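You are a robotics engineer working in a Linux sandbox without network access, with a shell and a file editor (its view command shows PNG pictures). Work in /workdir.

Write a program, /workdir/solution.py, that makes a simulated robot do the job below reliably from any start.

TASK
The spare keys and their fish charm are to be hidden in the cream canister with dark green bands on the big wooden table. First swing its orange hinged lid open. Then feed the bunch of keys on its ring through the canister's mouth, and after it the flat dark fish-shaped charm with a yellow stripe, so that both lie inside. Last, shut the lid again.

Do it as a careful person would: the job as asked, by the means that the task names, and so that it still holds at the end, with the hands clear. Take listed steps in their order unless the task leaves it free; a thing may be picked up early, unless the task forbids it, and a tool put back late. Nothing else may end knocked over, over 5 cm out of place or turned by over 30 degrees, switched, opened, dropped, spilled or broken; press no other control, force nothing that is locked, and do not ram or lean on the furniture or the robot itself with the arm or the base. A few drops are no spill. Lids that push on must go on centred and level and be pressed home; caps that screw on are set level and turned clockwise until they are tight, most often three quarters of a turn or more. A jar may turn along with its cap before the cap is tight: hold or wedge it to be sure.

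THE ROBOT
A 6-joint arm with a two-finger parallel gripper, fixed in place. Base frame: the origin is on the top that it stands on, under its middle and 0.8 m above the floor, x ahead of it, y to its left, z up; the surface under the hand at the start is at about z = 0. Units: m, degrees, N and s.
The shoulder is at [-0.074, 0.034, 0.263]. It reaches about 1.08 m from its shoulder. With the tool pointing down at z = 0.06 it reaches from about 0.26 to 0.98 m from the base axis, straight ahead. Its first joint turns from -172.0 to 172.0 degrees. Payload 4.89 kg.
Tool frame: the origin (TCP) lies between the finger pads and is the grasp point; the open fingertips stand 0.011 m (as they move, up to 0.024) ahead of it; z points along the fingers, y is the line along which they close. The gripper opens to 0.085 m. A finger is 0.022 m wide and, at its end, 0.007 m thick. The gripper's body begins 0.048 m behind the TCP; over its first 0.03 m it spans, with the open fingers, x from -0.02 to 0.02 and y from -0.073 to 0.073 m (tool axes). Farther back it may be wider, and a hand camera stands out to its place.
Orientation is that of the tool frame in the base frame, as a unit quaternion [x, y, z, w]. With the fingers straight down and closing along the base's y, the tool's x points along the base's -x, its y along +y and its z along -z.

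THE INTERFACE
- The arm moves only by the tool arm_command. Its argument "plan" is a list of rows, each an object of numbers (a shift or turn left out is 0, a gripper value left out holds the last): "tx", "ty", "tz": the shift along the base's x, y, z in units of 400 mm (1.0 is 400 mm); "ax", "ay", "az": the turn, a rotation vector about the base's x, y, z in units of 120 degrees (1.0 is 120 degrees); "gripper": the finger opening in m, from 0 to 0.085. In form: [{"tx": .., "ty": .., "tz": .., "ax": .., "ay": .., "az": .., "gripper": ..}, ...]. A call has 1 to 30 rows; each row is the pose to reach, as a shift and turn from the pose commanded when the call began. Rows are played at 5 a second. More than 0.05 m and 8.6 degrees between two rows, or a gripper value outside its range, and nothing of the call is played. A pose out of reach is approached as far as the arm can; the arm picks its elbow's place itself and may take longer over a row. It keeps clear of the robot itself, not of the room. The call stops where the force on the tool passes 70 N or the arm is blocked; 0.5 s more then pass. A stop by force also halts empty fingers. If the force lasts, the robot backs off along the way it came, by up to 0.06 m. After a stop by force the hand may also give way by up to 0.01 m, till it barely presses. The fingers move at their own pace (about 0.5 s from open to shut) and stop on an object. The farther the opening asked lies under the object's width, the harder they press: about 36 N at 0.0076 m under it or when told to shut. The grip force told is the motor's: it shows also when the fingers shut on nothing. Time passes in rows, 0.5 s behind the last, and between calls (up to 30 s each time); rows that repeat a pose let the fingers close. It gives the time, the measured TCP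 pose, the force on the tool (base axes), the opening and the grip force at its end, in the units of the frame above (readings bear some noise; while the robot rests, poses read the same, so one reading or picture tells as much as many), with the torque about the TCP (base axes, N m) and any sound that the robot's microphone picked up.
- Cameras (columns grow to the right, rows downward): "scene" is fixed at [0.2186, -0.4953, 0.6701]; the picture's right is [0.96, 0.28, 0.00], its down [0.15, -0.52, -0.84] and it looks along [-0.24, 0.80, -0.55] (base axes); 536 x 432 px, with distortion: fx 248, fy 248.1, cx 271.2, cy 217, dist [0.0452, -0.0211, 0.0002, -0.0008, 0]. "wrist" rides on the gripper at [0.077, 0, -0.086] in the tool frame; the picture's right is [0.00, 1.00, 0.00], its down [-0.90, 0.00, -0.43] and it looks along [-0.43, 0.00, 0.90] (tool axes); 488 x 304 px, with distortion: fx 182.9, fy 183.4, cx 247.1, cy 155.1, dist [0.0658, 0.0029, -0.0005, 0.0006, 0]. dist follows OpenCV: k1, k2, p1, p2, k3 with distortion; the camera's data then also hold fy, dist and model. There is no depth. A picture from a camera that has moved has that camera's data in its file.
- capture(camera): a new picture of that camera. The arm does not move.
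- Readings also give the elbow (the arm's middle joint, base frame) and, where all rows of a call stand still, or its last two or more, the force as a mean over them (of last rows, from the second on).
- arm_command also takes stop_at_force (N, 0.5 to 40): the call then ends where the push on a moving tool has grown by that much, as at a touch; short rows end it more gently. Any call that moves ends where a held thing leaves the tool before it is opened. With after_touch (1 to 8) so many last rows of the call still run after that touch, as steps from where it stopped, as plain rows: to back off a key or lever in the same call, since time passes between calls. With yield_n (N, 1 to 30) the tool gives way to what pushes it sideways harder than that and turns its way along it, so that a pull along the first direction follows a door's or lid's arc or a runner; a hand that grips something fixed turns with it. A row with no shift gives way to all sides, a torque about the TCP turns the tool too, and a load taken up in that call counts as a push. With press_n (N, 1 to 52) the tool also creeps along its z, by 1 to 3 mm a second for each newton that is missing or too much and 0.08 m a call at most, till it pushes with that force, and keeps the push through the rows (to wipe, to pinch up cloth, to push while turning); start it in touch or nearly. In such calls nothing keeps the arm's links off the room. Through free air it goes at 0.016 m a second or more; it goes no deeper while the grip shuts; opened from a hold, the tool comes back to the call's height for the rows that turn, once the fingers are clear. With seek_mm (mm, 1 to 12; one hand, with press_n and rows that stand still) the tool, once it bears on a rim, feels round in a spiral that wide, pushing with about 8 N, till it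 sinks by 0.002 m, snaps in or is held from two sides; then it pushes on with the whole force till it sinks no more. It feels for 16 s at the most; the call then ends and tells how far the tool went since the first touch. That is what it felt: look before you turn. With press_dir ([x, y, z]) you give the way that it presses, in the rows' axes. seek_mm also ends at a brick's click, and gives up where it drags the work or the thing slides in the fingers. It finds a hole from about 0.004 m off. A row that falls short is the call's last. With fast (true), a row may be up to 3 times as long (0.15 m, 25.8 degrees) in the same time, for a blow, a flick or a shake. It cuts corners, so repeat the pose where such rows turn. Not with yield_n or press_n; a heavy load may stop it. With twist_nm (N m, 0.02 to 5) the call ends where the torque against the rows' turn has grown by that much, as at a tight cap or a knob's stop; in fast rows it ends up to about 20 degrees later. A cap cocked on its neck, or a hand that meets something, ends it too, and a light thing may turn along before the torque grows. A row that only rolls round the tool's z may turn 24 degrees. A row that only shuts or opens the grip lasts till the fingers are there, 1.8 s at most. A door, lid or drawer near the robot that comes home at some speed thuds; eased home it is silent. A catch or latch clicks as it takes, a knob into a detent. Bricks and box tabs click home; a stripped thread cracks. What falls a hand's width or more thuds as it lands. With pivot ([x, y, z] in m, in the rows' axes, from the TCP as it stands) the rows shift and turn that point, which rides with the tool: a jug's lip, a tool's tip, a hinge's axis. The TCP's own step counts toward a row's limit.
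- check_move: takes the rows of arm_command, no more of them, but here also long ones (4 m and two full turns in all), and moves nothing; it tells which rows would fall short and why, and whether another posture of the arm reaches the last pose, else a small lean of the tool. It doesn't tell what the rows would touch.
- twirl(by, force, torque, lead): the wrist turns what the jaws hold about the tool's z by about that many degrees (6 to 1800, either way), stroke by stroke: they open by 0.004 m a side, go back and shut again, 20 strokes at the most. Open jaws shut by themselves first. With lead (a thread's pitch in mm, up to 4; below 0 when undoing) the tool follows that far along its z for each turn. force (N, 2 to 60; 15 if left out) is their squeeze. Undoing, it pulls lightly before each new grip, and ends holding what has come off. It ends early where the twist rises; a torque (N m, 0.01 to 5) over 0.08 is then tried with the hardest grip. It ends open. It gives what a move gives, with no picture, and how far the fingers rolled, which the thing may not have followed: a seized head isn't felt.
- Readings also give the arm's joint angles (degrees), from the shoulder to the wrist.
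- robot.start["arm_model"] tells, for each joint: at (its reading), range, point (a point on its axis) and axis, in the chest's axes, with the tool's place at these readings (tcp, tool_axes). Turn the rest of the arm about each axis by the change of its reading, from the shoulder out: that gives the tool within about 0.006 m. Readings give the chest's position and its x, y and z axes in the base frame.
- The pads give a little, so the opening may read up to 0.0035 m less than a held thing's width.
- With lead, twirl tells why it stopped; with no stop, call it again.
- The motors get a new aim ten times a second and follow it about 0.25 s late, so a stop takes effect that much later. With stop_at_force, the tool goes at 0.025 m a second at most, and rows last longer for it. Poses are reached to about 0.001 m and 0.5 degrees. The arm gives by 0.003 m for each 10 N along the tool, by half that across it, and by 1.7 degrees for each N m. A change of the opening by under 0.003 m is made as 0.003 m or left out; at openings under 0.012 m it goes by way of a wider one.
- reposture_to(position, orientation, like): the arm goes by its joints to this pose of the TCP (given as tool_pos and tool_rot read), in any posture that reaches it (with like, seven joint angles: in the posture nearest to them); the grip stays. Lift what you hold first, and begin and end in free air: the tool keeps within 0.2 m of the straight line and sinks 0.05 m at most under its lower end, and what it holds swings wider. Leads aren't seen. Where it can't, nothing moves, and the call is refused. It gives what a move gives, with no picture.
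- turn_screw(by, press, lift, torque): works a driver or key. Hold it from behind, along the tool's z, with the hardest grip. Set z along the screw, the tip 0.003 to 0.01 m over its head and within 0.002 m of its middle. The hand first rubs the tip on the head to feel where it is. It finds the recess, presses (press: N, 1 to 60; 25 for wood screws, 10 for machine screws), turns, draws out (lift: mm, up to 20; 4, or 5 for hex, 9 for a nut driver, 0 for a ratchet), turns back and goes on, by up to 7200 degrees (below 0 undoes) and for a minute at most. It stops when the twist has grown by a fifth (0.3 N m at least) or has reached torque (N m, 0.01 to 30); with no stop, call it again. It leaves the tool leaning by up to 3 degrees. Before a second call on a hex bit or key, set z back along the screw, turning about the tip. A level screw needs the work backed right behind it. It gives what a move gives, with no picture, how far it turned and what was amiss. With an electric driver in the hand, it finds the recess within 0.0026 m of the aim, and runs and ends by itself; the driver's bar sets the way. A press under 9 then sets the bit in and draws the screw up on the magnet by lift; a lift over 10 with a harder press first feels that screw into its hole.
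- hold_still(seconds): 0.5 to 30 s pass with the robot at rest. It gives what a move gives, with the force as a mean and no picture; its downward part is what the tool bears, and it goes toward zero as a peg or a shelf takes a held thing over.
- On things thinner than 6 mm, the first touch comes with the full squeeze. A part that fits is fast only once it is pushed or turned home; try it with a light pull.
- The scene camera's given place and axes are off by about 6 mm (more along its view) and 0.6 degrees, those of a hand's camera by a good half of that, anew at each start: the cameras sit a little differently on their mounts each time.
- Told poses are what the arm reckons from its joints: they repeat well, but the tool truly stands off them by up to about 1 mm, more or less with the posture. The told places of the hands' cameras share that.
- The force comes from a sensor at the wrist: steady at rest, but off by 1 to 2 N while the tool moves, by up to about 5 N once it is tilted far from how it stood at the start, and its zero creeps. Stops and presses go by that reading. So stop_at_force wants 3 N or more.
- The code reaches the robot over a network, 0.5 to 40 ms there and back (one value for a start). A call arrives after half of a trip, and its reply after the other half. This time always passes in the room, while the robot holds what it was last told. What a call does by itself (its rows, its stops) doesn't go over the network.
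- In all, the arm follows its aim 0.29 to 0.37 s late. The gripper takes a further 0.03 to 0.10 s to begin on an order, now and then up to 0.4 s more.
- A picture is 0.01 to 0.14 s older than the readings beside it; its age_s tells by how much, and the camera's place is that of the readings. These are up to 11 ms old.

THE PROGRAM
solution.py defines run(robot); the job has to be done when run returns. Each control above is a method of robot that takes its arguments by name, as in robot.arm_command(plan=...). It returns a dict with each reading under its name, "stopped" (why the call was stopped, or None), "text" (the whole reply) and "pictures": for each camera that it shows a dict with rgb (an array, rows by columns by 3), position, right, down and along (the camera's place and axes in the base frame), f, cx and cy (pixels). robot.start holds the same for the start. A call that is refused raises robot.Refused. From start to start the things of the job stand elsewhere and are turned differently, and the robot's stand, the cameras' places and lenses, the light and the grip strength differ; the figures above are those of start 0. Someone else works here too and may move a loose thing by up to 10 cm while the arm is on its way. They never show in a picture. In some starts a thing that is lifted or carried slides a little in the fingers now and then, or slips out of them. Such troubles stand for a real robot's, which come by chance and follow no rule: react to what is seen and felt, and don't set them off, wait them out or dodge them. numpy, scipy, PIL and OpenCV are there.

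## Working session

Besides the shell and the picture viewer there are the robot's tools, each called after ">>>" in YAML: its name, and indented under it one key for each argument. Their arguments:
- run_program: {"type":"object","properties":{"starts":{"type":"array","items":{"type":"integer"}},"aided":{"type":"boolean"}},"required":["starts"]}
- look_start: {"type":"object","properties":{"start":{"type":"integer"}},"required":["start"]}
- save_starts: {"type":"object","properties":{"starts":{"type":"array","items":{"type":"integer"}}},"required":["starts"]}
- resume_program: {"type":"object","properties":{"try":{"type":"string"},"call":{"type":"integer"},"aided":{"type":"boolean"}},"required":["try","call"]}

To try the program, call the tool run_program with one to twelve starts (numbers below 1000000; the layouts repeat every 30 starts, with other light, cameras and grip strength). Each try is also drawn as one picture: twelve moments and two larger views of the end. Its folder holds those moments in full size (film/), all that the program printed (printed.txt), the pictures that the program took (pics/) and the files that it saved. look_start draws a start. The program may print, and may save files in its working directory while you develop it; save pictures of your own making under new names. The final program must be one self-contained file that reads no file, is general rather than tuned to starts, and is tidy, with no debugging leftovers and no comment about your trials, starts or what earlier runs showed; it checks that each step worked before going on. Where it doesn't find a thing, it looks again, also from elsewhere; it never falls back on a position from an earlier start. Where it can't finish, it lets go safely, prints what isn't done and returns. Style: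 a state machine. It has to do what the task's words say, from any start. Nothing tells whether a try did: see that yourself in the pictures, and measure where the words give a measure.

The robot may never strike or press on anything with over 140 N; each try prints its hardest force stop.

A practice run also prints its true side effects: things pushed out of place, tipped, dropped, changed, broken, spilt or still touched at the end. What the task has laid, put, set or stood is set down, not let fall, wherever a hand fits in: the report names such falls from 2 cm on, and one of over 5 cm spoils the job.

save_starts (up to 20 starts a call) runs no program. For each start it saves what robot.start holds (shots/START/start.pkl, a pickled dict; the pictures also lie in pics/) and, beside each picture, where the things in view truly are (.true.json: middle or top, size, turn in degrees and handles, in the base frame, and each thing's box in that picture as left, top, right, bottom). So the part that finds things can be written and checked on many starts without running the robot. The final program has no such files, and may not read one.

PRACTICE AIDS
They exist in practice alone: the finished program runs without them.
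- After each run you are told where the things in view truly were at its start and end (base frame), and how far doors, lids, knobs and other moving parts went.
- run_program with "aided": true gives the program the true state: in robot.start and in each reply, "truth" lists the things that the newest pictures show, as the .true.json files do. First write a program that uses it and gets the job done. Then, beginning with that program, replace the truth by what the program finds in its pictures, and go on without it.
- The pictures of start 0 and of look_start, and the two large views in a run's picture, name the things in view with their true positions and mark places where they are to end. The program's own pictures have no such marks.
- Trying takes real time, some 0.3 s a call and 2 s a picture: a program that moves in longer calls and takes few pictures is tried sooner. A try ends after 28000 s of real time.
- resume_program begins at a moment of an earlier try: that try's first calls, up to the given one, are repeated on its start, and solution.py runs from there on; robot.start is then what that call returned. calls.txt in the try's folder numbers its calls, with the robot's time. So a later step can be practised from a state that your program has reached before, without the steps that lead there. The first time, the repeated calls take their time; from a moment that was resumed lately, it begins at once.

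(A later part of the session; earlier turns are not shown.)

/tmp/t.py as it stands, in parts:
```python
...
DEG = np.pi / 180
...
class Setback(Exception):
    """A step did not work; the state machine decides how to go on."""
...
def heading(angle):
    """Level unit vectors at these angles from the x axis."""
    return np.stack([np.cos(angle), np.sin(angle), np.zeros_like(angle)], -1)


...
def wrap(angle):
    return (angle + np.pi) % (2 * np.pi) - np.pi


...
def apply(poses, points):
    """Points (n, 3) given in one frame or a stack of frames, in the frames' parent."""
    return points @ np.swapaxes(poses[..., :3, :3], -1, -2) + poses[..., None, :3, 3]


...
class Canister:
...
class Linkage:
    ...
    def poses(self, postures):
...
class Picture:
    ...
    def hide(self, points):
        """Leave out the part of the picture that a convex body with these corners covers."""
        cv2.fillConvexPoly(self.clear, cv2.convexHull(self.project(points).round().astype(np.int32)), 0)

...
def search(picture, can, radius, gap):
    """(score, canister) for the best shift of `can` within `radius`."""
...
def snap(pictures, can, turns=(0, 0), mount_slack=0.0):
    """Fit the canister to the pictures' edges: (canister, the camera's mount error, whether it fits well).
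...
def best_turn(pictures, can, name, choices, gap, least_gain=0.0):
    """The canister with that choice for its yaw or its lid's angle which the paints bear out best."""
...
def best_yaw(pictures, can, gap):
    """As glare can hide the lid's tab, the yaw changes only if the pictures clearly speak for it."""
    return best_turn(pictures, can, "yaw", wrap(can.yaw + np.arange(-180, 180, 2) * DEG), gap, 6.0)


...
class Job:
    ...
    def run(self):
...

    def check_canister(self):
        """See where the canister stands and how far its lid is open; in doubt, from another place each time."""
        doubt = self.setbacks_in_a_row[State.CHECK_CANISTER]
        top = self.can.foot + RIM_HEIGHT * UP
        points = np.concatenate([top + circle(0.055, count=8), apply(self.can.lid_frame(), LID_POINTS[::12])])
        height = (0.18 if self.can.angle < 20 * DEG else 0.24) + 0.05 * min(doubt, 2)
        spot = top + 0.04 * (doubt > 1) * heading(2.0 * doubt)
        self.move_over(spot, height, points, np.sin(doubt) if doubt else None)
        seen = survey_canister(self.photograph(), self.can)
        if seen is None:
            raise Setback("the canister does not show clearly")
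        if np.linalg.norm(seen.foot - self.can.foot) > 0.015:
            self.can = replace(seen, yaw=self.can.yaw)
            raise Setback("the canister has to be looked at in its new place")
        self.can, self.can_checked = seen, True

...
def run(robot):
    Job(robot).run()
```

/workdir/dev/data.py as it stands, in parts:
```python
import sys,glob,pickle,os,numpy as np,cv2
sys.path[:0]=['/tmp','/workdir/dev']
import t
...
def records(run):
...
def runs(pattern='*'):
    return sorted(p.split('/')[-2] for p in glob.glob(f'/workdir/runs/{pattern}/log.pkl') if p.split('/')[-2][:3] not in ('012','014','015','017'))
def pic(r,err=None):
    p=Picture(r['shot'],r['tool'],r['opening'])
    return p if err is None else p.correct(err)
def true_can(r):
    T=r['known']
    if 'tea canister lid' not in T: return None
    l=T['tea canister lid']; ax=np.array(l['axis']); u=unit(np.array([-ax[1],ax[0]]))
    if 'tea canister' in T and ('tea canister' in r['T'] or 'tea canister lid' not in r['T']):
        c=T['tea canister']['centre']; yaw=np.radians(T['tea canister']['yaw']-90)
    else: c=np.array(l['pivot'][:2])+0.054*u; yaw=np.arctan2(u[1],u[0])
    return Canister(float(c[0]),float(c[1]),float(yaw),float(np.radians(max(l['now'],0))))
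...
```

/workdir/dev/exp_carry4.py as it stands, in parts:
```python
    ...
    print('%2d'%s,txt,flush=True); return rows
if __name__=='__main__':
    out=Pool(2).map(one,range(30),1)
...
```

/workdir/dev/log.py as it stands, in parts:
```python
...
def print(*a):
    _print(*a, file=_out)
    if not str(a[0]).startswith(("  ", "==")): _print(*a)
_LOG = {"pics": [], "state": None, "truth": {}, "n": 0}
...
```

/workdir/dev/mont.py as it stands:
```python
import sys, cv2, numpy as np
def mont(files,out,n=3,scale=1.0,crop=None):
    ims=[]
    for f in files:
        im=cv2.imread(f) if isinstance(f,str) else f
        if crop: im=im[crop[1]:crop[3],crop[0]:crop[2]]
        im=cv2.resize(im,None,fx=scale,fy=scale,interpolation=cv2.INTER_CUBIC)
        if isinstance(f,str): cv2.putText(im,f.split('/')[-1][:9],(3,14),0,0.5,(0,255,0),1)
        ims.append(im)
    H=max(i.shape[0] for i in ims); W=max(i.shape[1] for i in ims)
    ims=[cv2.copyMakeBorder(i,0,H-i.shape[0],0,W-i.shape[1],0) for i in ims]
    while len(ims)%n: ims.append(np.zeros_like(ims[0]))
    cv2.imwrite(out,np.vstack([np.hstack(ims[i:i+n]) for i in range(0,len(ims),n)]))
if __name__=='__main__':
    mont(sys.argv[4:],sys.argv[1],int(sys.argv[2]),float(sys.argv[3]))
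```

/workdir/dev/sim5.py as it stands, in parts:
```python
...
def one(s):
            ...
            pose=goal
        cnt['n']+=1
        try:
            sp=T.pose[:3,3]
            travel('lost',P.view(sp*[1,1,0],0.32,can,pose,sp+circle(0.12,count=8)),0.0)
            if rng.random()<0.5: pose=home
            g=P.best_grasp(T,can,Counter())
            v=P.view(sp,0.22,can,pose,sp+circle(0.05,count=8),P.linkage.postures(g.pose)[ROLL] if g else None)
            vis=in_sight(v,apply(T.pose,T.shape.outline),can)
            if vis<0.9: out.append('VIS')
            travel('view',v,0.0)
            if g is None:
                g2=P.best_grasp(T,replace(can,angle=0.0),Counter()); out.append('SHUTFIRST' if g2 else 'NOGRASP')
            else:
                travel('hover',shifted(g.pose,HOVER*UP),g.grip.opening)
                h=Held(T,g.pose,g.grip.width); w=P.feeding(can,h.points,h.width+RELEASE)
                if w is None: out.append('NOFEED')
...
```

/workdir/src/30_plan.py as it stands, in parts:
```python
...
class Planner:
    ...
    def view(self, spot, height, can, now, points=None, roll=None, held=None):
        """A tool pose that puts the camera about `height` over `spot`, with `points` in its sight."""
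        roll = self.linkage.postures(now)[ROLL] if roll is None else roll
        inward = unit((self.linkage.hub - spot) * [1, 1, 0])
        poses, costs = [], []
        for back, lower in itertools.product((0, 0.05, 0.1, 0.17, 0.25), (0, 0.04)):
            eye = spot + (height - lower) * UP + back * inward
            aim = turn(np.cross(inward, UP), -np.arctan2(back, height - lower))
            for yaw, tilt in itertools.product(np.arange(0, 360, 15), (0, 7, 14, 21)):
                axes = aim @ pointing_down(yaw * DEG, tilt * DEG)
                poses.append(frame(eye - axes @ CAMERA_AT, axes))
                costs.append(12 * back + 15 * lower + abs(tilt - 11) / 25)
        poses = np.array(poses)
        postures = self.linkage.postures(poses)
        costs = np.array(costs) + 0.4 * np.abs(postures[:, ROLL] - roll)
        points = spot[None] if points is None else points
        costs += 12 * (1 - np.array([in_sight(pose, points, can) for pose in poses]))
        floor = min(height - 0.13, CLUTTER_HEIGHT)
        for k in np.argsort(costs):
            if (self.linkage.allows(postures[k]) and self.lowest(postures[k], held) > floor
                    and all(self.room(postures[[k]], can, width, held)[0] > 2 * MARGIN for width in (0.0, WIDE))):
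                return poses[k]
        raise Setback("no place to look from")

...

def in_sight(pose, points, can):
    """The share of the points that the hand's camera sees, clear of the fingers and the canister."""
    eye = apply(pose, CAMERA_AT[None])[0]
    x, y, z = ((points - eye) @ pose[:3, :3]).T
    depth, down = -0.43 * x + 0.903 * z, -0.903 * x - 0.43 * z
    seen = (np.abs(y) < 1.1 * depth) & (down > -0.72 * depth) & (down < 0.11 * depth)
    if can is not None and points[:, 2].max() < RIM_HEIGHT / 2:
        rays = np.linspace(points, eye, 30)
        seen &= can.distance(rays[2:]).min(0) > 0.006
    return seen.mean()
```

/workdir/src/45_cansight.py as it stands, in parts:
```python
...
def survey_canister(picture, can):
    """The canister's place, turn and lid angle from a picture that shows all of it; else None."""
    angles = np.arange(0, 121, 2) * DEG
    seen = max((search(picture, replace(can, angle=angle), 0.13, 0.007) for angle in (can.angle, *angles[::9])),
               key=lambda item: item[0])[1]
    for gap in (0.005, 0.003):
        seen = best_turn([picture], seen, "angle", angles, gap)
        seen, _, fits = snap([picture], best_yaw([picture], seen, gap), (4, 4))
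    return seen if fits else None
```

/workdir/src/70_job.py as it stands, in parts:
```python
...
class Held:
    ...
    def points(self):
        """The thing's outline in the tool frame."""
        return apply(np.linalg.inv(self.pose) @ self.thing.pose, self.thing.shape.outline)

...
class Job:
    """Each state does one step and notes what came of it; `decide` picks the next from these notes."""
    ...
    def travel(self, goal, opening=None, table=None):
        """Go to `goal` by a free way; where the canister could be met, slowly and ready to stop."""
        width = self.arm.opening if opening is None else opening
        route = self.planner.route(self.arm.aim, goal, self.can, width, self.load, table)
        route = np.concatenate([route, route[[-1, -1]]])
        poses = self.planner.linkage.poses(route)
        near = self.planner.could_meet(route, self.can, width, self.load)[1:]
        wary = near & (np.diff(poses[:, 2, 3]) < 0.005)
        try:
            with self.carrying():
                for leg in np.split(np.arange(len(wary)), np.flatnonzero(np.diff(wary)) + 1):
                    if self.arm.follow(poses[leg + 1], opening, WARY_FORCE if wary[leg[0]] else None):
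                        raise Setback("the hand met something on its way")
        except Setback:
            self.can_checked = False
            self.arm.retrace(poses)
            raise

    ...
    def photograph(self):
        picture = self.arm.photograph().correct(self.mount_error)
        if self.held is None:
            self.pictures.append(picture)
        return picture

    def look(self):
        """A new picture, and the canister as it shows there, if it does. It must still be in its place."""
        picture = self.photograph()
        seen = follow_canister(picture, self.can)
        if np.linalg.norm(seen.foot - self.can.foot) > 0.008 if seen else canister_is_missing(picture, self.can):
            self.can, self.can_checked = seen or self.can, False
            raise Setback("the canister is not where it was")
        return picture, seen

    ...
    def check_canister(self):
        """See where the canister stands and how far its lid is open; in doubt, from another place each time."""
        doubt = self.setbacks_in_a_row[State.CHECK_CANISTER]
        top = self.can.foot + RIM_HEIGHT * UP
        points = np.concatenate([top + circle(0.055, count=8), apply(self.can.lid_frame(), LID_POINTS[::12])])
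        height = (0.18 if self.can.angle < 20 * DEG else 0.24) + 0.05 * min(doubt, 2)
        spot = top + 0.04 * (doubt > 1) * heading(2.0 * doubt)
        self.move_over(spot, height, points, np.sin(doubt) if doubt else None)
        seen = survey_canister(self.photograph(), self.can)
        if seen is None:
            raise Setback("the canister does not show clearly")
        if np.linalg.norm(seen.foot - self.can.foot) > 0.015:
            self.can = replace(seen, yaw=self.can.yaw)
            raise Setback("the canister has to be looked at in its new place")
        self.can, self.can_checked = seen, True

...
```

```bash
cd /workdir; ls runs/037_start332/pics | head -50; cat dev/showpics.py; grep -A12 "MOVED" runs/026_start60/log.txt | cut -c1-200 | head -30
```

```text
000_scene.json
000_scene.png
000_wrist.json
000_wrist.png
002_wrist.json
002_wrist.png
005_wrist.json
005_wrist.png
009_wrist.json
009_wrist.png
015_wrist.json
015_wrist.png
019_wrist.json
019_wrist.png
042_wrist.json
042_wrist.png
056_wrist.json
056_wrist.png
058_wrist.json
058_wrist.png
065_wrist.json
065_wrist.png
069_wrist.json
069_wrist.png
073_wrist.json
073_wrist.png
086_wrist.json
086_wrist.png
092_wrist.json
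092_wrist.png
094_wrist.json
094_wrist.png
096_wrist.json
096_wrist.png
098_wrist.json
098_wrist.png
102_wrist.json
102_wrist.png
107_wrist.json
107_wrist.png
115_wrist.json
115_wrist.png
119_wrist.json
119_wrist.png
123_wrist.json
123_wrist.png
134_wrist.json
134_wrist.png
137_wrist.json
137_wrist.png
import sys,json,cv2,numpy as np
run=sys.argv[1]; ims=[]
for n in sys.argv[2:]:
    im=cv2.imread(f'/workdir/runs/{run}/pics/{int(n):03d}_wrist.png'); j=json.load(open(f'/workdir/runs/{run}/pics/{int(n):03d}_wrist.json'))
    cv2.putText(im,f"{n} {j['position']}",(4,14),0,0.45,(0,255,255),1); ims.append(im)
while len(ims)%3: ims.append(ims[0]*0)
cv2.imwrite('/workdir/pics/show.png',np.vstack([np.hstack(ims[i:i+3]) for i in range(0,len(ims),3)]))
MOVED call 31 t 82 pick tea canister [0.427, 0.49] 156.0 -> [0.478, 0.485] 150.0 tool [0.48 0.32 0.18] [0.42 0.35 0.08]
   pic 32 eye [0.39   0.2609 0.1445] keys [0.409, 0.317, 0.003] 67.0/0 gnet [0.667, 0.596, 0.003] -135.0/0 ster [0.478, 0.485, 0.065] 150.0/0  lid [0.442, 0.424, 0.183] 106.2/None
      follow_canister None
      mark_shift [1.4 0.4 0. ]
      find bunch of keys 0.4094 0.3157 yaw 68.0 face 0
      grasp 0.032 0.0 180 tilt -12 cost 0.60
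    33 t82.8 rows 1  p [0.4229 0.3478 0.0608] err [ 0.6  0.1 -0.1] F [0.5, -0.3, 0.0] op 0.0167  
    34 t84.8 rows 7 {'stop_at_force': 4.0} p [0.4229 0.3476 0.0351] err [ 0.6 -0.1  0.2] F [0.6, -0.3, 0.3] op 0.0167  
    35 t87.7 rows 15 {'stop_at_force': 4.0} p [0.4228 0.3477 0.0257] err [ 0.5 -0.   4.8] F [0.5, -0.2, 0.7] op 0.0167 stopped in row 12: the force on the tool changed b 
    36 t88.5 rows 1  p [0.4219 0.3475 0.0266] err [-0.4 -0.2  0.2] F [0.4, 0.0, 0.2] op 0.0167  
    37 t89.7 rows 2  p [0.4219 0.3475 0.0266] err [-0.4 -0.2  0.2] F [0.6, -0.1, 0.2] op 0.0084  
    38 t91.5 rows 6  p [0.4215 0.3474 0.0765] err [-0.4 -0.1 -0.1] F [0.5, -0.3, -0.9] op 0.0084  
== feed bunch of keys can 0.4287 0.4898 yaw 65.5 lid 105.0 cpu 5.7
```

```bash
cd /workdir; python3 dev/showpics.py 037_start332 65 69 73 86 92 94 96 98 102
```

```text
(no output)
```

View /workdir/pics/show.png

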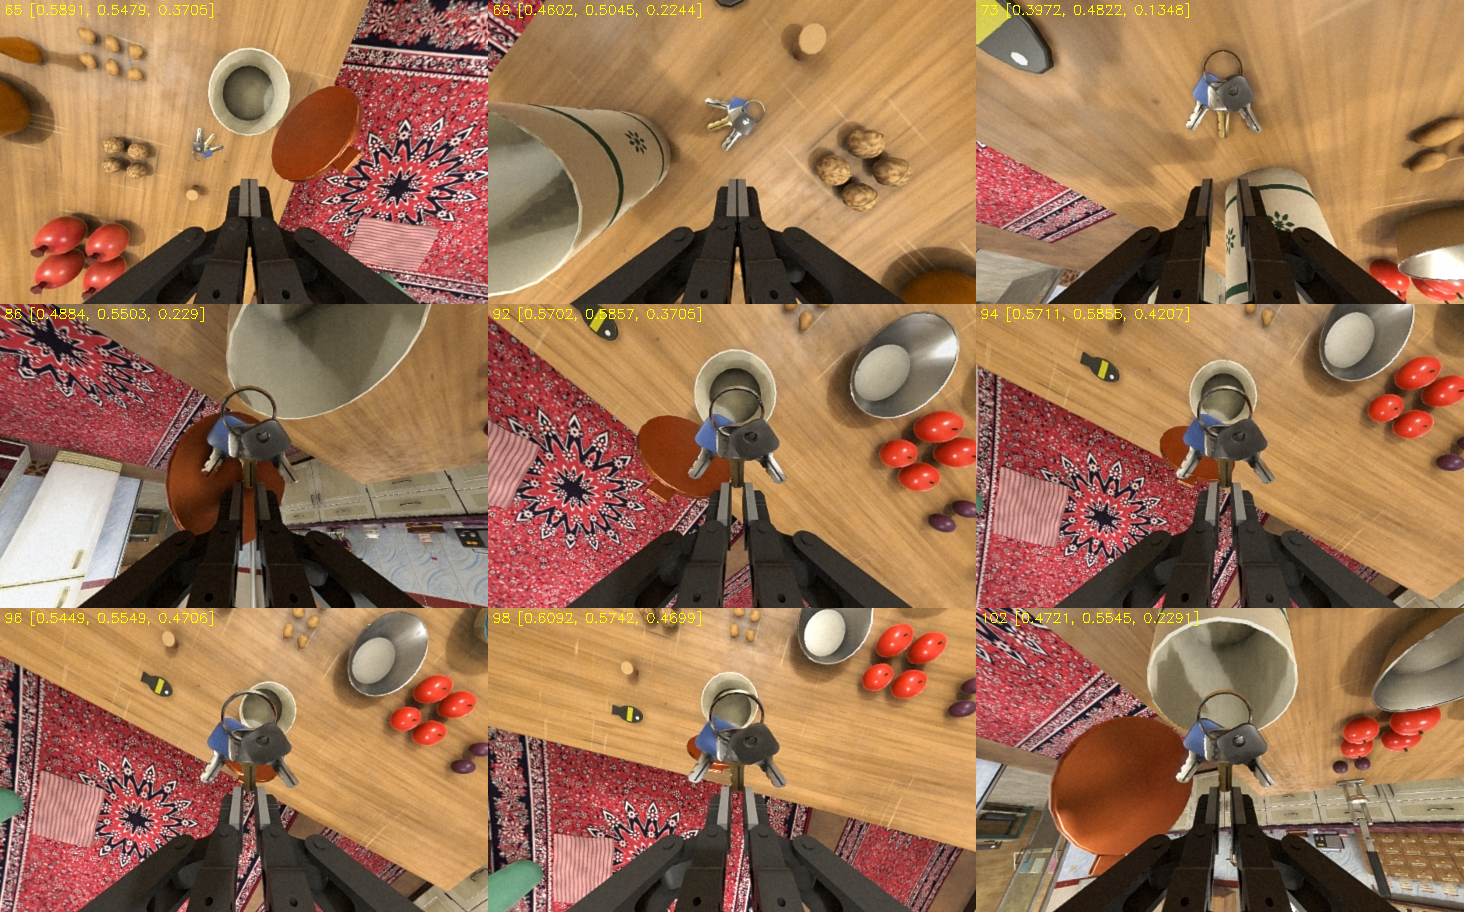

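```bash
cd /workdir; cat > dev/exp_survey.py <<'EOF'
import sys,time; sys.path.insert(0,'/workdir/dev')
from data import *
from multiprocessing import Pool
def survey2(picture, can):
    angles = np.arange(0, 121, 2) * DEG
    guesses = ([replace(can, yaw=can.yaw + change * DEG) for change in (0, -20, 20, -40, 40)]
               + [replace(can, angle=angle) for angle in angles[::9]])
    _, seen = max((search(picture, guess, 0.13, 0.007) for guess in guesses), key=lambda item: item[0])
    for gap in (0.005, 0.003):
        seen = best_turn([picture], seen, "angle", angles, gap)
        seen, _, fits = snap([picture], best_yaw([picture], seen, gap), (4, 4))
    return seen if fits else None
def err(c,t):
    return None if c is None else (round(1000*np.hypot(c.x-t.x,c.y-t.y)),round(wrap(c.yaw-t.yaw)/DEG),round((c.angle-t.angle)/DEG))
def bad(e): return 'none' if e is None else 'WRONG' if e[0]>6 or abs(e[1])>7 or abs(e[2])>9 else 'ok'
def one(run):
    out=[]; rng=np.random.default_rng(int(run.split('start')[1]))
    for r in records(run):
        if r['state']!='check_canister' or 'tea canister lid' not in r['T']: continue
        t_=true_can(r); can=Canister(*r['can']); p=pic(r,r['mount']); row=[]
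        for c in (can,replace(can,yaw=can.yaw+rng.uniform(-45,45)*DEG*(t_.angle>0.5))):
            row+=[err(f(p,c),t_) for f in (survey_canister,survey2)]
        out.append((run,r['n'],r['held'],round(t_.angle/DEG),row))
    return out
if __name__=='__main__':
    R=[r for r in runs() if r[:3]>='025' and r[:3] not in('028','033') and 'can' in records(r)[0]]
    out=[x for o in Pool(2).map(one,R,1) for x in o]
    for k in range(4): print(k,Counter(bad(o[4][k]) for o in out))
    for o in out:
        if any(bad(o[4][k])!='ok' for k in (0,1,3)): print(o)
EOF
time python3 dev/exp_survey.py
```

```text
0 Counter({'ok': 162, 'none': 5, 'WRONG': 3})
1 Counter({'ok': 157, 'WRONG': 8, 'none': 5})
2 Counter({'ok': 130, 'none': 36, 'WRONG': 4})
3 Counter({'ok': 156, 'WRONG': 9, 'none': 5})
('025_start62', 42, None, 0, [(1, -17, 1), (1, -37, 1), (1, -17, 1), (1, -37, 1)])
('025_start62', 120, None, 0, [(1, -1, 1), None, (1, -1, 1), None])
('026_start70', 88, None, 0, [(1, 0, 0), (1, 19, 2), (1, 0, 0), (1, 19, 2)])
('026_start72', 12, None, 0, [(1, 1, 0), (1, 40, 1), (1, 1, 0), (1, 40, 1)])
('026_start72', 161, None, 0, [(2, 1, 1), (2, 40, 1), (2, 1, 1), (2, 40, 1)])
('034_start201', 87, None, 0, [None, None, None, None])
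('037_start206', 16, None, 0, [None, None, None, None])
('037_start208', 112, None, 0, [(1, -2, 0), (1, -40, 1), (1, -2, 0), (1, -40, 1)])
('037_start313', 27, None, 105, [(3, 0, -1), (3, 0, -1), (3, 0, -1), (3, -10, -28)])
('037_start332', 70, 'bunch of keys', 110, [None, (1, 0, -1), (1, 0, -1), (1, 0, -1)])
('037_start332', 72, 'bunch of keys', 110, [None, None, None, None])
('037_start332', 74, 'bunch of keys', 110, [None, None, None, None])
('037_start332', 76, 'bunch of keys', 110, [(2, -22, -6), (2, -22, -6), (2, 0, 0), (2, -21, -6)])
('037_start332', 125, None, 0, [(1, -18, 1), (1, -18, 1), (1, -18, 1), (1, -18, 1)])
('037_start72', 91, None, 0, [(2, 1, 1), (2, 40, 1), (2, 1, 1), (2, 40, 1)])
real	4m17.504s
user	7m31.596s
sys	0m46.385s
```

```bash
cd /workdir; python3 - <<'EOF'
def rep(a,b):
    global s
    assert s.count(a)==1,a
    s=s.replace(a,b)
p='src/45_cansight.py'; s=open(p).read()
rep('''    seen = max((search(picture, replace(can, angle=angle), 0.13, 0.007) for angle in (can.angle, *angles[::9])),
               key=lambda item: item[0])[1]
''','''    guesses = [replace(can, angle=angle) for angle in (can.angle, *angles[::9])]
    if can.angle > 60 * DEG:        # an open lid stands out so far that a turn spoils the match
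        guesses += [replace(can, yaw=can.yaw + change * DEG) for change in (-40, -20, 20, 40)]
    _, seen = max((search(picture, guess, 0.13, 0.007) for guess in guesses), key=lambda item: item[0])
''')
open(p,'w').write(s)
p='src/30_plan.py'; s=open(p).read()
rep("in_sight(pose, points, can) for pose","in_sight(pose, points, can, held) for pose")
rep('''def in_sight(pose, points, can):
    """The share of the points that the hand's camera sees, clear of the fingers and the canister."""''','''def in_sight(pose, points, can, held):
    """The share of the points that the hand's camera sees, clear of the fingers, their load and the canister."""''')
rep('''    if can is not None and points[:, 2].max()''','''    if held is not None:
        seen &= (np.abs(y) > 0.27 * depth) | (down < -0.38 * depth)
    if can is not None and points[:, 2].max()''')
open(p,'w').write(s)
p='src/70_job.py'; s=open(p).read()
rep('''        seen = survey_canister(self.photograph(), self.can)
''','''        picture = self.photograph()
        if self.held is not None:
            picture.hide(apply(picture.tool, self.load))
        seen = survey_canister(picture, self.can)
''')
rep('''        wary = near & (np.diff(poses[:, 2, 3]) < 0.005)
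''','''        steps = np.diff(poses[:, :3, 3], axis=0)
        wary = near & (steps[:, 2] < np.maximum(np.hypot(steps[:, 0], steps[:, 1]), 0.005))
''')
open(p,'w').write(s)
EOF
sed -i 's/in_sight(v,apply(T.pose,T.shape.outline),can)/in_sight(v,apply(T.pose,T.shape.outline),can,None)/' dev/sim5.py
dev/build.sh
cat > dev/jolt.py <<'EOF'


# ================= DEV: a wrong belief about the canister once the keys are held
_feed = Job.feed
def _feed2(self):
    if not _LOG.get("jolted"):
        _LOG["jolted"] = True
        dice = np.random.default_rng(int(1e4 * abs(self.can.x)))
        away = self.can.foot + 0.055 * heading(dice.uniform(0, 7))
        self.can = replace(self.can, x=away[0], y=away[1], yaw=self.can.yaw + dice.choice([-1, 1]) * 25 * DEG)
        self.can_checked = False
        raise Setback("JOLT")
    _feed(self)
Job.feed = _feed2
EOF
dev/build.sh log jolt
```

```text
1667 solution.py
1756 solution.py
```

>>> run_program:
  starts: [6,7,17,25]
  aided: true

```text
start 6: the program ran to its end; ended at 808 s after 272 calls; force stops 0; side effects: house keys on the floor; picture: runs/038_start6/film.png
truly, at the start (base frame, m): tea canister lid middle [0.447, 0.479, 0.134], turned to -0.0 degrees (shut 0.0, open 110.0); bunch of keys middle [0.599, 0.384, 0.003], turned -46.0 degrees; tea canister middle [0.447, 0.48, 0.065], turned 40.0 degrees; fish magnet middle [0.632, 0.561, 0.003], turned -135.0 degrees; walnut cracker lever middle [-0.161, 0.755, 0.213], turned to 98.0 degrees (shut 0.0, open 100.0); pomegranate middle [0.044, 0.424, 0.034], turned 81.0 degrees; brass mortar middle [0.12, 0.672, 0.031], turned -135.0 degrees; pomegranate press lever middle [-0.395, 0.423, 0.403], turned to 98.0 degrees (shut 0.0, open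 100.0); pomegranate middle [-0.017, 0.361, 0.034], turned 2.0 degrees; brass pestle middle [0.237, 0.704, 0.075], turned -135.0 degrees
truly, at the end (base frame, m): tea canister lid middle [0.402, 0.534, 0.183], turned to 105.9 degrees (shut 0.0, open 110.0); bunch of keys middle [0.934, -0.616, -0.791], turned -58.0 degrees; tea canister middle [0.446, 0.479, 0.065], turned 39.0 degrees; fish magnet middle [0.632, 0.561, 0.003], turned -135.0 degrees; cork middle [0.318, 0.361, 0.015], turned -135.0 degrees; pomegranate middle [0.106, 0.36, 0.034], turned -66.0 degrees; pomegranate middle [0.045, 0.299, 0.035], turned 5.0 degrees; walnut middle [0.247, 0.459, 0.016], turned -142.0 degrees; walnut middle [0.277, 0.49, 0.016], turned 168.0 degrees; dried lime middle [0.007, 0.191, 0.015], turned 76.0 degrees; walnut middle [0.216, 0.492, 0.015], turned 58.0 degrees; pomegranate middle [0.044, 0.424, 0.034], turned 81.0 degrees; dried lime middle [-0.025, 0.223, 0.015], turned 68.0 degrees; walnut middle [0.246, 0.522, 0.016], turned 35.0 degrees; pomegranate middle [-0.017, 0.361, 0.034], turned 2.0 degrees; dried lime middle [-0.056, 0.254, 0.015], turned -73.0 degrees
truly, parts that move: tea canister lid turns from 0 (shut) to 110 (open) degrees: -0 at the start, -0 to 105.9 on the way, 105.9 at the end; walnut cracker lever turns from 0 (shut) to 100 (open) degrees: 98 at the start, 98 to 98 on the way, 98 at the end; pomegranate press lever turns from 0 (shut) to 100 (open) degrees: 98 at the start, 98 to 98 on the way, 98 at the end; nut grinder crank turns from 0 (shut) to 360 (open) degrees: 0 at the start, 0 to 0 on the way, 0 at the end
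FEED: JOLT
MOVED call 41 t 96 check_canister bunch of keys [0.78, 0.171] -89.0 -> [0.906, -0.577] -89.0 tool [0.62 0.36 0.15] [0.62 0.36 0.12]
MOVED call 42 t 97 check_canister bunch of keys [0.906, -0.577] -89.0 -> [0.934, -0.616] -58.0 tool [0.62 0.36 0.12] [0.62 0.36 0.1 ]
CHECK_CANISTER: the bunch of keys slipped out of the fingers
CHECK_CANISTER: the canister has to be looked at in its new place
FIND_THING: the bunch of keys cannot be found
FIND_THING: the bunch of keys cannot be found
FIND_THING: the bunch of keys cannot be found
FIND_THING: the bunch of keys cannot be found
FIND_THING: the bunch of keys cannot be found
FIND_THING: the bunch of keys cannot be found
FIND_THING: the bunch of keys cannot be found
FIND_THING: the bunch of keys cannot be found
FIND_THING: the bunch of keys cannot be found
FIND_THING: the bunch of keys cannot be found
FIND_THING: the bunch of keys cannot be found
FIND_THING: the bunch of keys cannot be found
FIND_THING: the bunch of keys cannot be found
FIND_THING: the bunch of keys cannot be found
FIND_THING: the bunch of keys cannot be found
FIND_THING: the bunch of keys cannot be found
Gave up at FIND_THING. Not done: the bunch of keys into the canister, the fish into the canister, the lid shut over them.

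start 7: the program ran to its end; ended at 205 s after 90 calls; force stops 0; side effects: none; picture: runs/038_start7/film.png
truly, at the start (base frame, m): tea canister lid middle [0.06, 0.549, 0.134], turned to -0.0 degrees (shut 0.0, open 110.0); bunch of keys middle [0.097, 0.754, 0.003], turned -107.0 degrees; fish magnet middle [0.0, 0.893, 0.003], turned -90.0 degrees
truly, at the end (base frame, m): tea canister lid middle [0.06, 0.55, 0.134], turned to -0.0 degrees (shut 0.0, open 110.0); walnut middle [-0.2, 0.55, 0.016], turned -97.0 degrees; walnut middle [-0.245, 0.551, 0.015], turned 103.0 degrees; shelled walnut middle [-0.22, 0.73, 0.006], turned -90.0 degrees; shelled walnut middle [-0.22, 0.766, 0.006], turned -90.0 degrees; shelled walnut middle [-0.256, 0.73, 0.006], turned -90.0 degrees; pomegranate middle [-0.229, 0.293, 0.035], turned 50.0 degrees; shelled walnut middle [-0.256, 0.766, 0.006], turned -90.0 degrees; shelled walnut middle [-0.292, 0.73, 0.006], turned -90.0 degrees; shelled walnut middle [-0.292, 0.766, 0.006], turned -90.0 degrees
truly, parts that move: tea canister lid turns from 0 (shut) to 110 (open) degrees: -0 at the start, -0 to 105.7 on the way, -0 at the end
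FEED: JOLT
CHECK_CANISTER: the canister has to be looked at in its new place

start 17: the program ran to its end; ended at 262 s after 110 calls; force stops 0; side effects: none; picture: runs/038_start17/film.png
truly, at the start (base frame, m): tea canister lid middle [0.091, 0.717, 0.134], turned to -0.0 degrees (shut 0.0, open 110.0); bunch of keys middle [0.099, 0.491, 0.003], turned 163.0 degrees; tea canister middle [0.091, 0.716, 0.065], turned -165.0 degrees; fish magnet middle [0.05, 0.893, 0.003], turned -90.0 degrees; cork middle [-0.03, 0.53, 0.015], turned -90.0 degrees; walnut middle [-0.15, 0.55, 0.016], turned -97.0 degrees
truly, at the end (base frame, m): tea canister lid middle [0.092, 0.717, 0.134], turned to -0.0 degrees (shut 0.0, open 110.0); tea canister middle [0.092, 0.716, 0.065], turned -165.0 degrees; cork middle [-0.03, 0.53, 0.015], turned -90.0 degrees; walnut middle [-0.15, 0.593, 0.016], turned -147.0 degrees; walnut middle [-0.15, 0.55, 0.016], turned -97.0 degrees; shelled walnut middle [-0.17, 0.73, 0.006], turned -90.0 degrees; shelled walnut middle [-0.17, 0.766, 0.006], turned -90.0 degrees; walnut middle [-0.195, 0.594, 0.016], turned 80.0 degrees; walnut middle [-0.195, 0.551, 0.015], turned 103.0 degrees; shelled walnut middle [-0.206, 0.73, 0.006], turned -90.0 degrees; shelled walnut middle [-0.206, 0.766, 0.006], turned -90.0 degrees; shelled walnut middle [-0.242, 0.73, 0.006], turned -90.0 degrees; shelled walnut middle [-0.242, 0.766, 0.006], turned -90.0 degrees
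truly, parts that move: tea canister lid turns from 0 (shut) to 110 (open) degrees: -0 at the start, -0 to 106.6 on the way, -0 at the end
FEED: JOLT
CHECK_CANISTER: the canister has to be looked at in its new place

start 25: the program ran to its end; ended at 201 s after 91 calls; force stops 0; side effects: none; picture: runs/038_start25/film.png
truly, at the start (base frame, m): tea canister lid middle [0.426, 0.516, 0.134], turned to -0.0 degrees (shut 0.0, open 110.0); bunch of keys middle [0.23, 0.342, 0.003], turned 107.0 degrees; tea canister middle [0.426, 0.515, 0.065], turned 144.0 degrees; fish magnet middle [0.632, 0.632, 0.003], turned -135.0 degrees; pomegranate press lever middle [-0.395, 0.493, 0.403], turned to 98.0 degrees (shut 0.0, open 100.0); pomegranate middle [0.044, 0.495, 0.034], turned 81.0 degrees; pomegranate middle [-0.017, 0.431, 0.034], turned 2.0 degrees; pomegranate middle [0.106, 0.43, 0.034], turned -66.0 degrees; pomegranate middle [0.045, 0.369, 0.035], turned 5.0 degrees
truly, at the end (base frame, m): tea canister lid middle [0.426, 0.516, 0.134], turned to -0.0 degrees (shut 0.0, open 110.0); tea canister middle [0.425, 0.515, 0.065], turned 144.0 degrees; cork middle [0.318, 0.431, 0.015], turned -135.0 degrees; walnut middle [0.277, 0.561, 0.016], turned 168.0 degrees; walnut middle [0.247, 0.53, 0.016], turned -142.0 degrees; walnut middle [0.246, 0.593, 0.016], turned 35.0 degrees; walnut middle [0.216, 0.563, 0.015], turned 58.0 degrees; shelled walnut middle [0.36, 0.672, 0.006], turned -135.0 degrees; shelled walnut middle [0.386, 0.697, 0.006], turned -135.0 degrees; shelled walnut middle [0.335, 0.697, 0.006], turned -135.0 degrees; shelled walnut middle [0.36, 0.722, 0.006], turned -135.0 degrees; shelled walnut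 middle [0.309, 0.722, 0.006], turned -135.0 degrees; pomegranate middle [0.106, 0.43, 0.034], turned -66.0 degrees; shelled walnut middle [0.335, 0.748, 0.006], turned -135.0 degrees; brass pestle middle [0.237, 0.774, 0.075], turned -135.0 degrees; pomegranate middle [0.044, 0.495, 0.034], turned 81.0 degrees
truly, parts that move: tea canister lid turns from 0 (shut) to 110 (open) degrees: -0 at the start, -0 to 105.4 on the way, -0 at the end; pomegranate press lever turns from 0 (shut) to 100 (open) degrees: 98 at the start, 98 to 98 on the way, 98 at the end
FEED: JOLT
CHECK_CANISTER: the canister has to be looked at in its new place
```

```bash
cd /workdir; awk '/grasp/ && !a {a=1} {if(a) print}' runs/038_start6/log.txt | sed -n 1,24p | cut -c1-230; for s in 7 17 25; do grep -A12 JOLT runs/038_start$s/log.txt | grep "pic\|survey\|==" | cut -c1-230; done
```

```text
      grasp 0.032 0.0 180 tilt 0 cost 0.06
    34 t84.5 rows 1  p [0.6201 0.3602 0.0593] err [-0.1  0.3  0.2] F [0.1, -0.8, 0.2] op 0.0167  
    35 t86.5 rows 7 {'stop_at_force': 4.0} p [0.62   0.3599 0.0335] err [-0.2 -0.   0.4] F [0.2, -0.8, 0.7] op 0.0167  
    36 t89.7 rows 15 {'stop_at_force': 4.0} p [0.6201 0.36   0.0244] err [-0.1  0.1  5.3] F [-0.2, -0.8, 0.7] op 0.0167 stopped in row 13: the force on the tool changed b 
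    37 t90.6 rows 1  p [0.6202 0.3601 0.0252] err [-0.   0.2  0.1] F [0.1, -0.7, 0.6] op 0.0167  
    38 t91.8 rows 2  p [0.6202 0.3601 0.0252] err [-0.   0.2  0.1] F [0.2, -0.5, 0.8] op 0.0088  
    39 t93.7 rows 6  p [0.6204 0.3604 0.0749] err [ 0.2  0.3 -0.3] F [-0.2, -0.9, -0.6] op 0.0088  
FEED: JOLT
== check_canister bunch of keys can 0.4818 0.4373 yaw -76.1 lid 105.1 cpu 8.4
    40 t95.0 rows 4  p [0.6201 0.3602 0.1481] err [ -0.1   0.1 -26.2] F [-0.3, -0.6, -0.6] op 0.0 stopped in row 4: the held thing left the tool; th ['heard: thud']
    41 t96.1 rows 2  p [0.6203 0.3601 0.1246] err [ 0.1  0.  -0.1] F [0.5, -0.7, -0.2] op 0.0  ['heard: thud']
MOVED call 41 t 96 check_canister bunch of keys [0.78, 0.171] -89.0 -> [0.906, -0.577] -89.0 tool [0.62 0.36 0.15] [0.62 0.36 0.12]
    42 t97.2 rows 2  p [0.6202 0.3601 0.1002] err [-0.   0.   0.2] F [0.2, -0.4, -0.5] op 0.0  
MOVED call 42 t 97 check_canister bunch of keys [0.906, -0.577] -89.0 -> [0.934, -0.616] -58.0 tool [0.62 0.36 0.12] [0.62 0.36 0.1 ]
CHECK_CANISTER: the bunch of keys slipped out of the fingers
== check_canister bunch of keys can 0.4818 0.4373 yaw -76.1 lid 105.1 cpu 8.5
    43 t100.0 rows 10  p [0.5281 0.4104 0.318 ] err [-0.4  0.   0.1] F [0.1, -0.3, -0.4] op 0.0  
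   pic 44 eye [0.4809 0.4365 0.4203] keys [0.934, -0.616, -0.791] -58.0/0 gnet [0.632, 0.561, 0.003] -135.0/0 ster [0.446, 0.479, 0.065] 39.0/0  lid [0.402, 0.534, 0.183] 105.9/None
      survey_canister 0.4457 0.4779 yaw -51.2 lid 104.5
CHECK_CANISTER: the canister has to be looked at in its new place
== check_canister bunch of keys can 0.4457 0.4779 yaw -76.1 lid 104.5 cpu 9.8
    45 t103.3 rows 7  p [0.4666 0.421  0.3674] err [ 0.3  0.3 -0.5] F [0.3, -0.1, -1.1] op 0.0  
   pic 46 eye [0.4192 0.4473 0.4697] keys [0.934, -0.616, -0.791] -58.0/0 gnet [0.632, 0.561, 0.003] -135.0/0 ster [0.446, 0.479, 0.065] 39.0/0  lid [0.402, 0.534, 0.183] 105.9/None
      survey_canister 0.4460 0.4774 yaw -51.1 lid 105.3
== check_canister bunch of keys can 0.0576 0.6075 yaw -34.8 lid 104.5 cpu 9.3
   pic 42 eye [0.0582 0.6082 0.3702] keys [0.083, 0.628, 0.258] 27.0/7 gnet [0.0, 0.893, 0.003] -90.0/0 ster [0.059, 0.551, 0.065] 80.0/0  lid [-0.01, 0.562, 0.183] 105.7/None
      survey_canister 0.0603 0.5518 yaw -10.1 lid 104.8
== check_canister bunch of keys can 0.0603 0.5518 yaw -34.8 lid 104.8 cpu 10.5
   pic 45 eye [0.0606 0.4528 0.4198] keys [0.104, 0.499, 0.321] -2.0/19 gnet [0.0, 0.893, 0.003] -90.0/0 ster [0.059, 0.551, 0.065] 80.0/0  lid [-0.01, 0.562, 0.183] 105.7/None
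      survey_canister 0.0613 0.5532 yaw -10.0 lid 105.3
== check_canister bunch of keys can 0.0362 0.7195 yaw 80.5 lid 106.2 cpu 12.6
   pic 60 eye [0.0359 0.7204 0.3304] keys [0.005, 0.719, 0.218] 178.0/7 gnet [-0.045, 0.819, 0.003] -91.0/0 ster [0.092, 0.716, 0.065] -165.0/0  lid [0.11, 0.647, 0.183] 106.5/None
      survey_canister 0.0927 0.7161 yaw 104.2 lid 106.7
== check_canister bunch of keys can 0.0927 0.7161 yaw 80.5 lid 106.7 cpu 13.7
   pic 63 eye [0.0934 0.7166 0.4205] keys [0.135, 0.705, 0.312] -17.0/0 gnet [-0.045, 0.819, 0.003] -91.0/0 ster [0.092, 0.716, 0.065] -165.0/0  lid [0.11, 0.647, 0.183] 106.5/None
      survey_canister 0.0902 0.7176 yaw 105.8 lid 106.1
== feed bunch of keys can 0.0902 0.7176 yaw 105.8 lid 106.1 cpu 15.0
== check_canister bunch of keys can 0.4650 0.4821 yaw 29.4 lid 104.7 cpu 8.3
   pic 43 eye [0.4637 0.4817 0.3702] keys [0.451, 0.507, 0.258] 118.0/7 gnet [0.632, 0.632, 0.003] -135.0/0 ster [0.425, 0.515, 0.065] 144.0/0  lid [0.384, 0.459, 0.183] 105.4/None
      survey_canister 0.4223 0.5170 yaw 54.0 lid 104.0
== check_canister bunch of keys can 0.4223 0.5170 yaw 29.4 lid 104.0 cpu 9.4
   pic 46 eye [0.4216 0.5171 0.4205] keys [0.45, 0.501, 0.308] -32.0/7 gnet [0.632, 0.632, 0.003] -135.0/0 ster [0.425, 0.515, 0.065] 144.0/0  lid [0.384, 0.459, 0.183] 105.4/None
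      survey_canister 0.4214 0.5164 yaw 54.8 lid 104.2
== feed bunch of keys can 0.4214 0.5164 yaw 54.8 lid 104.2 cpu 10.4
```

```bash
cd /workdir; cat dev/exp_scatter.py; cat dev/exp_slip.py | head -50; cat dev/exp_hold.py | head -60
```

```text
import glob,re,numpy as np
for f in sorted(glob.glob('/workdir/runs/0[2-3]*/log.txt')):
    run=f.split('/')[-2]
    if run[:3] in ('030','033'): continue
    L=open(f).read().split('\n')
    for i,l in enumerate(L):
        if 'slipped' in l and not l.startswith(' '):
            j=max(k for k in range(i) if re.match(r'\s+\d+ t[\d.]+ rows',L[k]) and ('op 0.00' not in L[k] or True) and ('left' in L[k] or 'held' in L[k] or 'slip' in L[k] or k==0 or True) and k>i-6 and True) 
            c=[k for k in range(max(i-6,0),i) if re.match(r'\s+\d+ t[\d.]+ rows',L[k]) and re.search(r'op (-?0\.00[0-3]|0\.0 )',L[k])]
            j=c[0] if c else j
            p=np.array(re.search(r'p \[([^\]]*)\]',L[j]).group(1).split(),float)
            def keys(rng):
                for k in rng:
                    m=re.search(r'keys \[([^\]]*)\]',L[k])
                    if m and L[k].startswith('   pic'): return np.array(m.group(1).split(','),float)
            a=keys(range(j,0,-1)); b=keys(range(i,len(L)))
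            print(run,l.split(':')[0],'tool',p.round(3),'from lay %.3f'%np.linalg.norm((p-a)[:2]),'| landed', None if b is None else '%.3f from tool, z %.3f'%(np.linalg.norm((b-p)[:2]),b[2]))

def _feed(self):
    def rel():
        T = _truth_of(_LOG["reply"]).get("bunch of keys")
        if T: _print("t %.1f op %.4f gf %.0f rel" % (_LOG["reply"]["t"], self.arm.opening, _LOG["reply"]["gripper_force"]), np.round(1000 * (np.array(T["centre"]) - self.arm.pose[:3, 3]) @ self.arm.pose[:3, :3], 1), T.get("tilt"))
    rel()
    for k in range(4):
        self.arm.follow(np.array([self.arm.aim] * 15)); rel()
    for k in range(10):
        try: self.arm.go(shifted(self.arm.aim, (0.08 if k % 2 == 0 else -0.08) * UP), 0.025)
        except Setback as e: _print(e)
        rel()
        if self.arm.opening < 0.004: break
    self.held = None; self.waiting = []; self.visits[State.SHUT_LID] = 99
Job.feed = _feed


def run(robot):
    job = Job(robot)
    job.find_canister(); job.measure_canister()
    plan = [(KEYS, KEYS.grips[0], "middle"), (KEYS, KEYS.grips[2], "outer")] * 6
    for shape, grip, name in plan:
        job.target = shape
        for attempt in range(3):
            try:
                while not job.can_checked:
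                    with suppress(Setback): job.check_canister()
                if shape not in job.lying: job.find_thing()
                thing = job.lying[shape]; spot = thing.pose[:3, 3]
                grasp = job.planner.grasp(thing, job.can, grip, 0.0)
                if grasp is None: print(name, "no room"); break
                job.travel(shifted(grasp.pose, HOVER * UP), grip.opening)
                thing = job.locate()
                grasp = job.planner.grasp(thing, job.can, grip, 0.0)
                if grasp is None: print(name, "no room"); break
                job.pinch(thing, grasp)
                held = job.held; s = "%s w %.1f force %s" % (name, 1000 * job.arm.opening, _LOG["reply"]["gripper_force"])
                for k in range(3):
                    with job.carrying():
                        job.arm.go(shifted(job.arm.aim, [0, 0, 0.02]), 0.004)
                    T = job.photograph().truth.get("bunch of keys")
                    s += " | %s %s" % (np.round(1000 * (np.array(T["centre"]) - job.arm.pose[:3, 3]) @ job.arm.pose[:3, :3]), T["tilt"]) if T else " | ?"
                print(s)
                with job.carrying(): job.arm.go(shifted(held.pose, 0.002 * UP), 0.02)
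                job.release(); job.arm.rise(HOVER); job.lying[shape] = thing
                break
            except Setback as e:
                print(name, "FAIL", e, "z %.3f" % job.arm.pose[2, 3])
```

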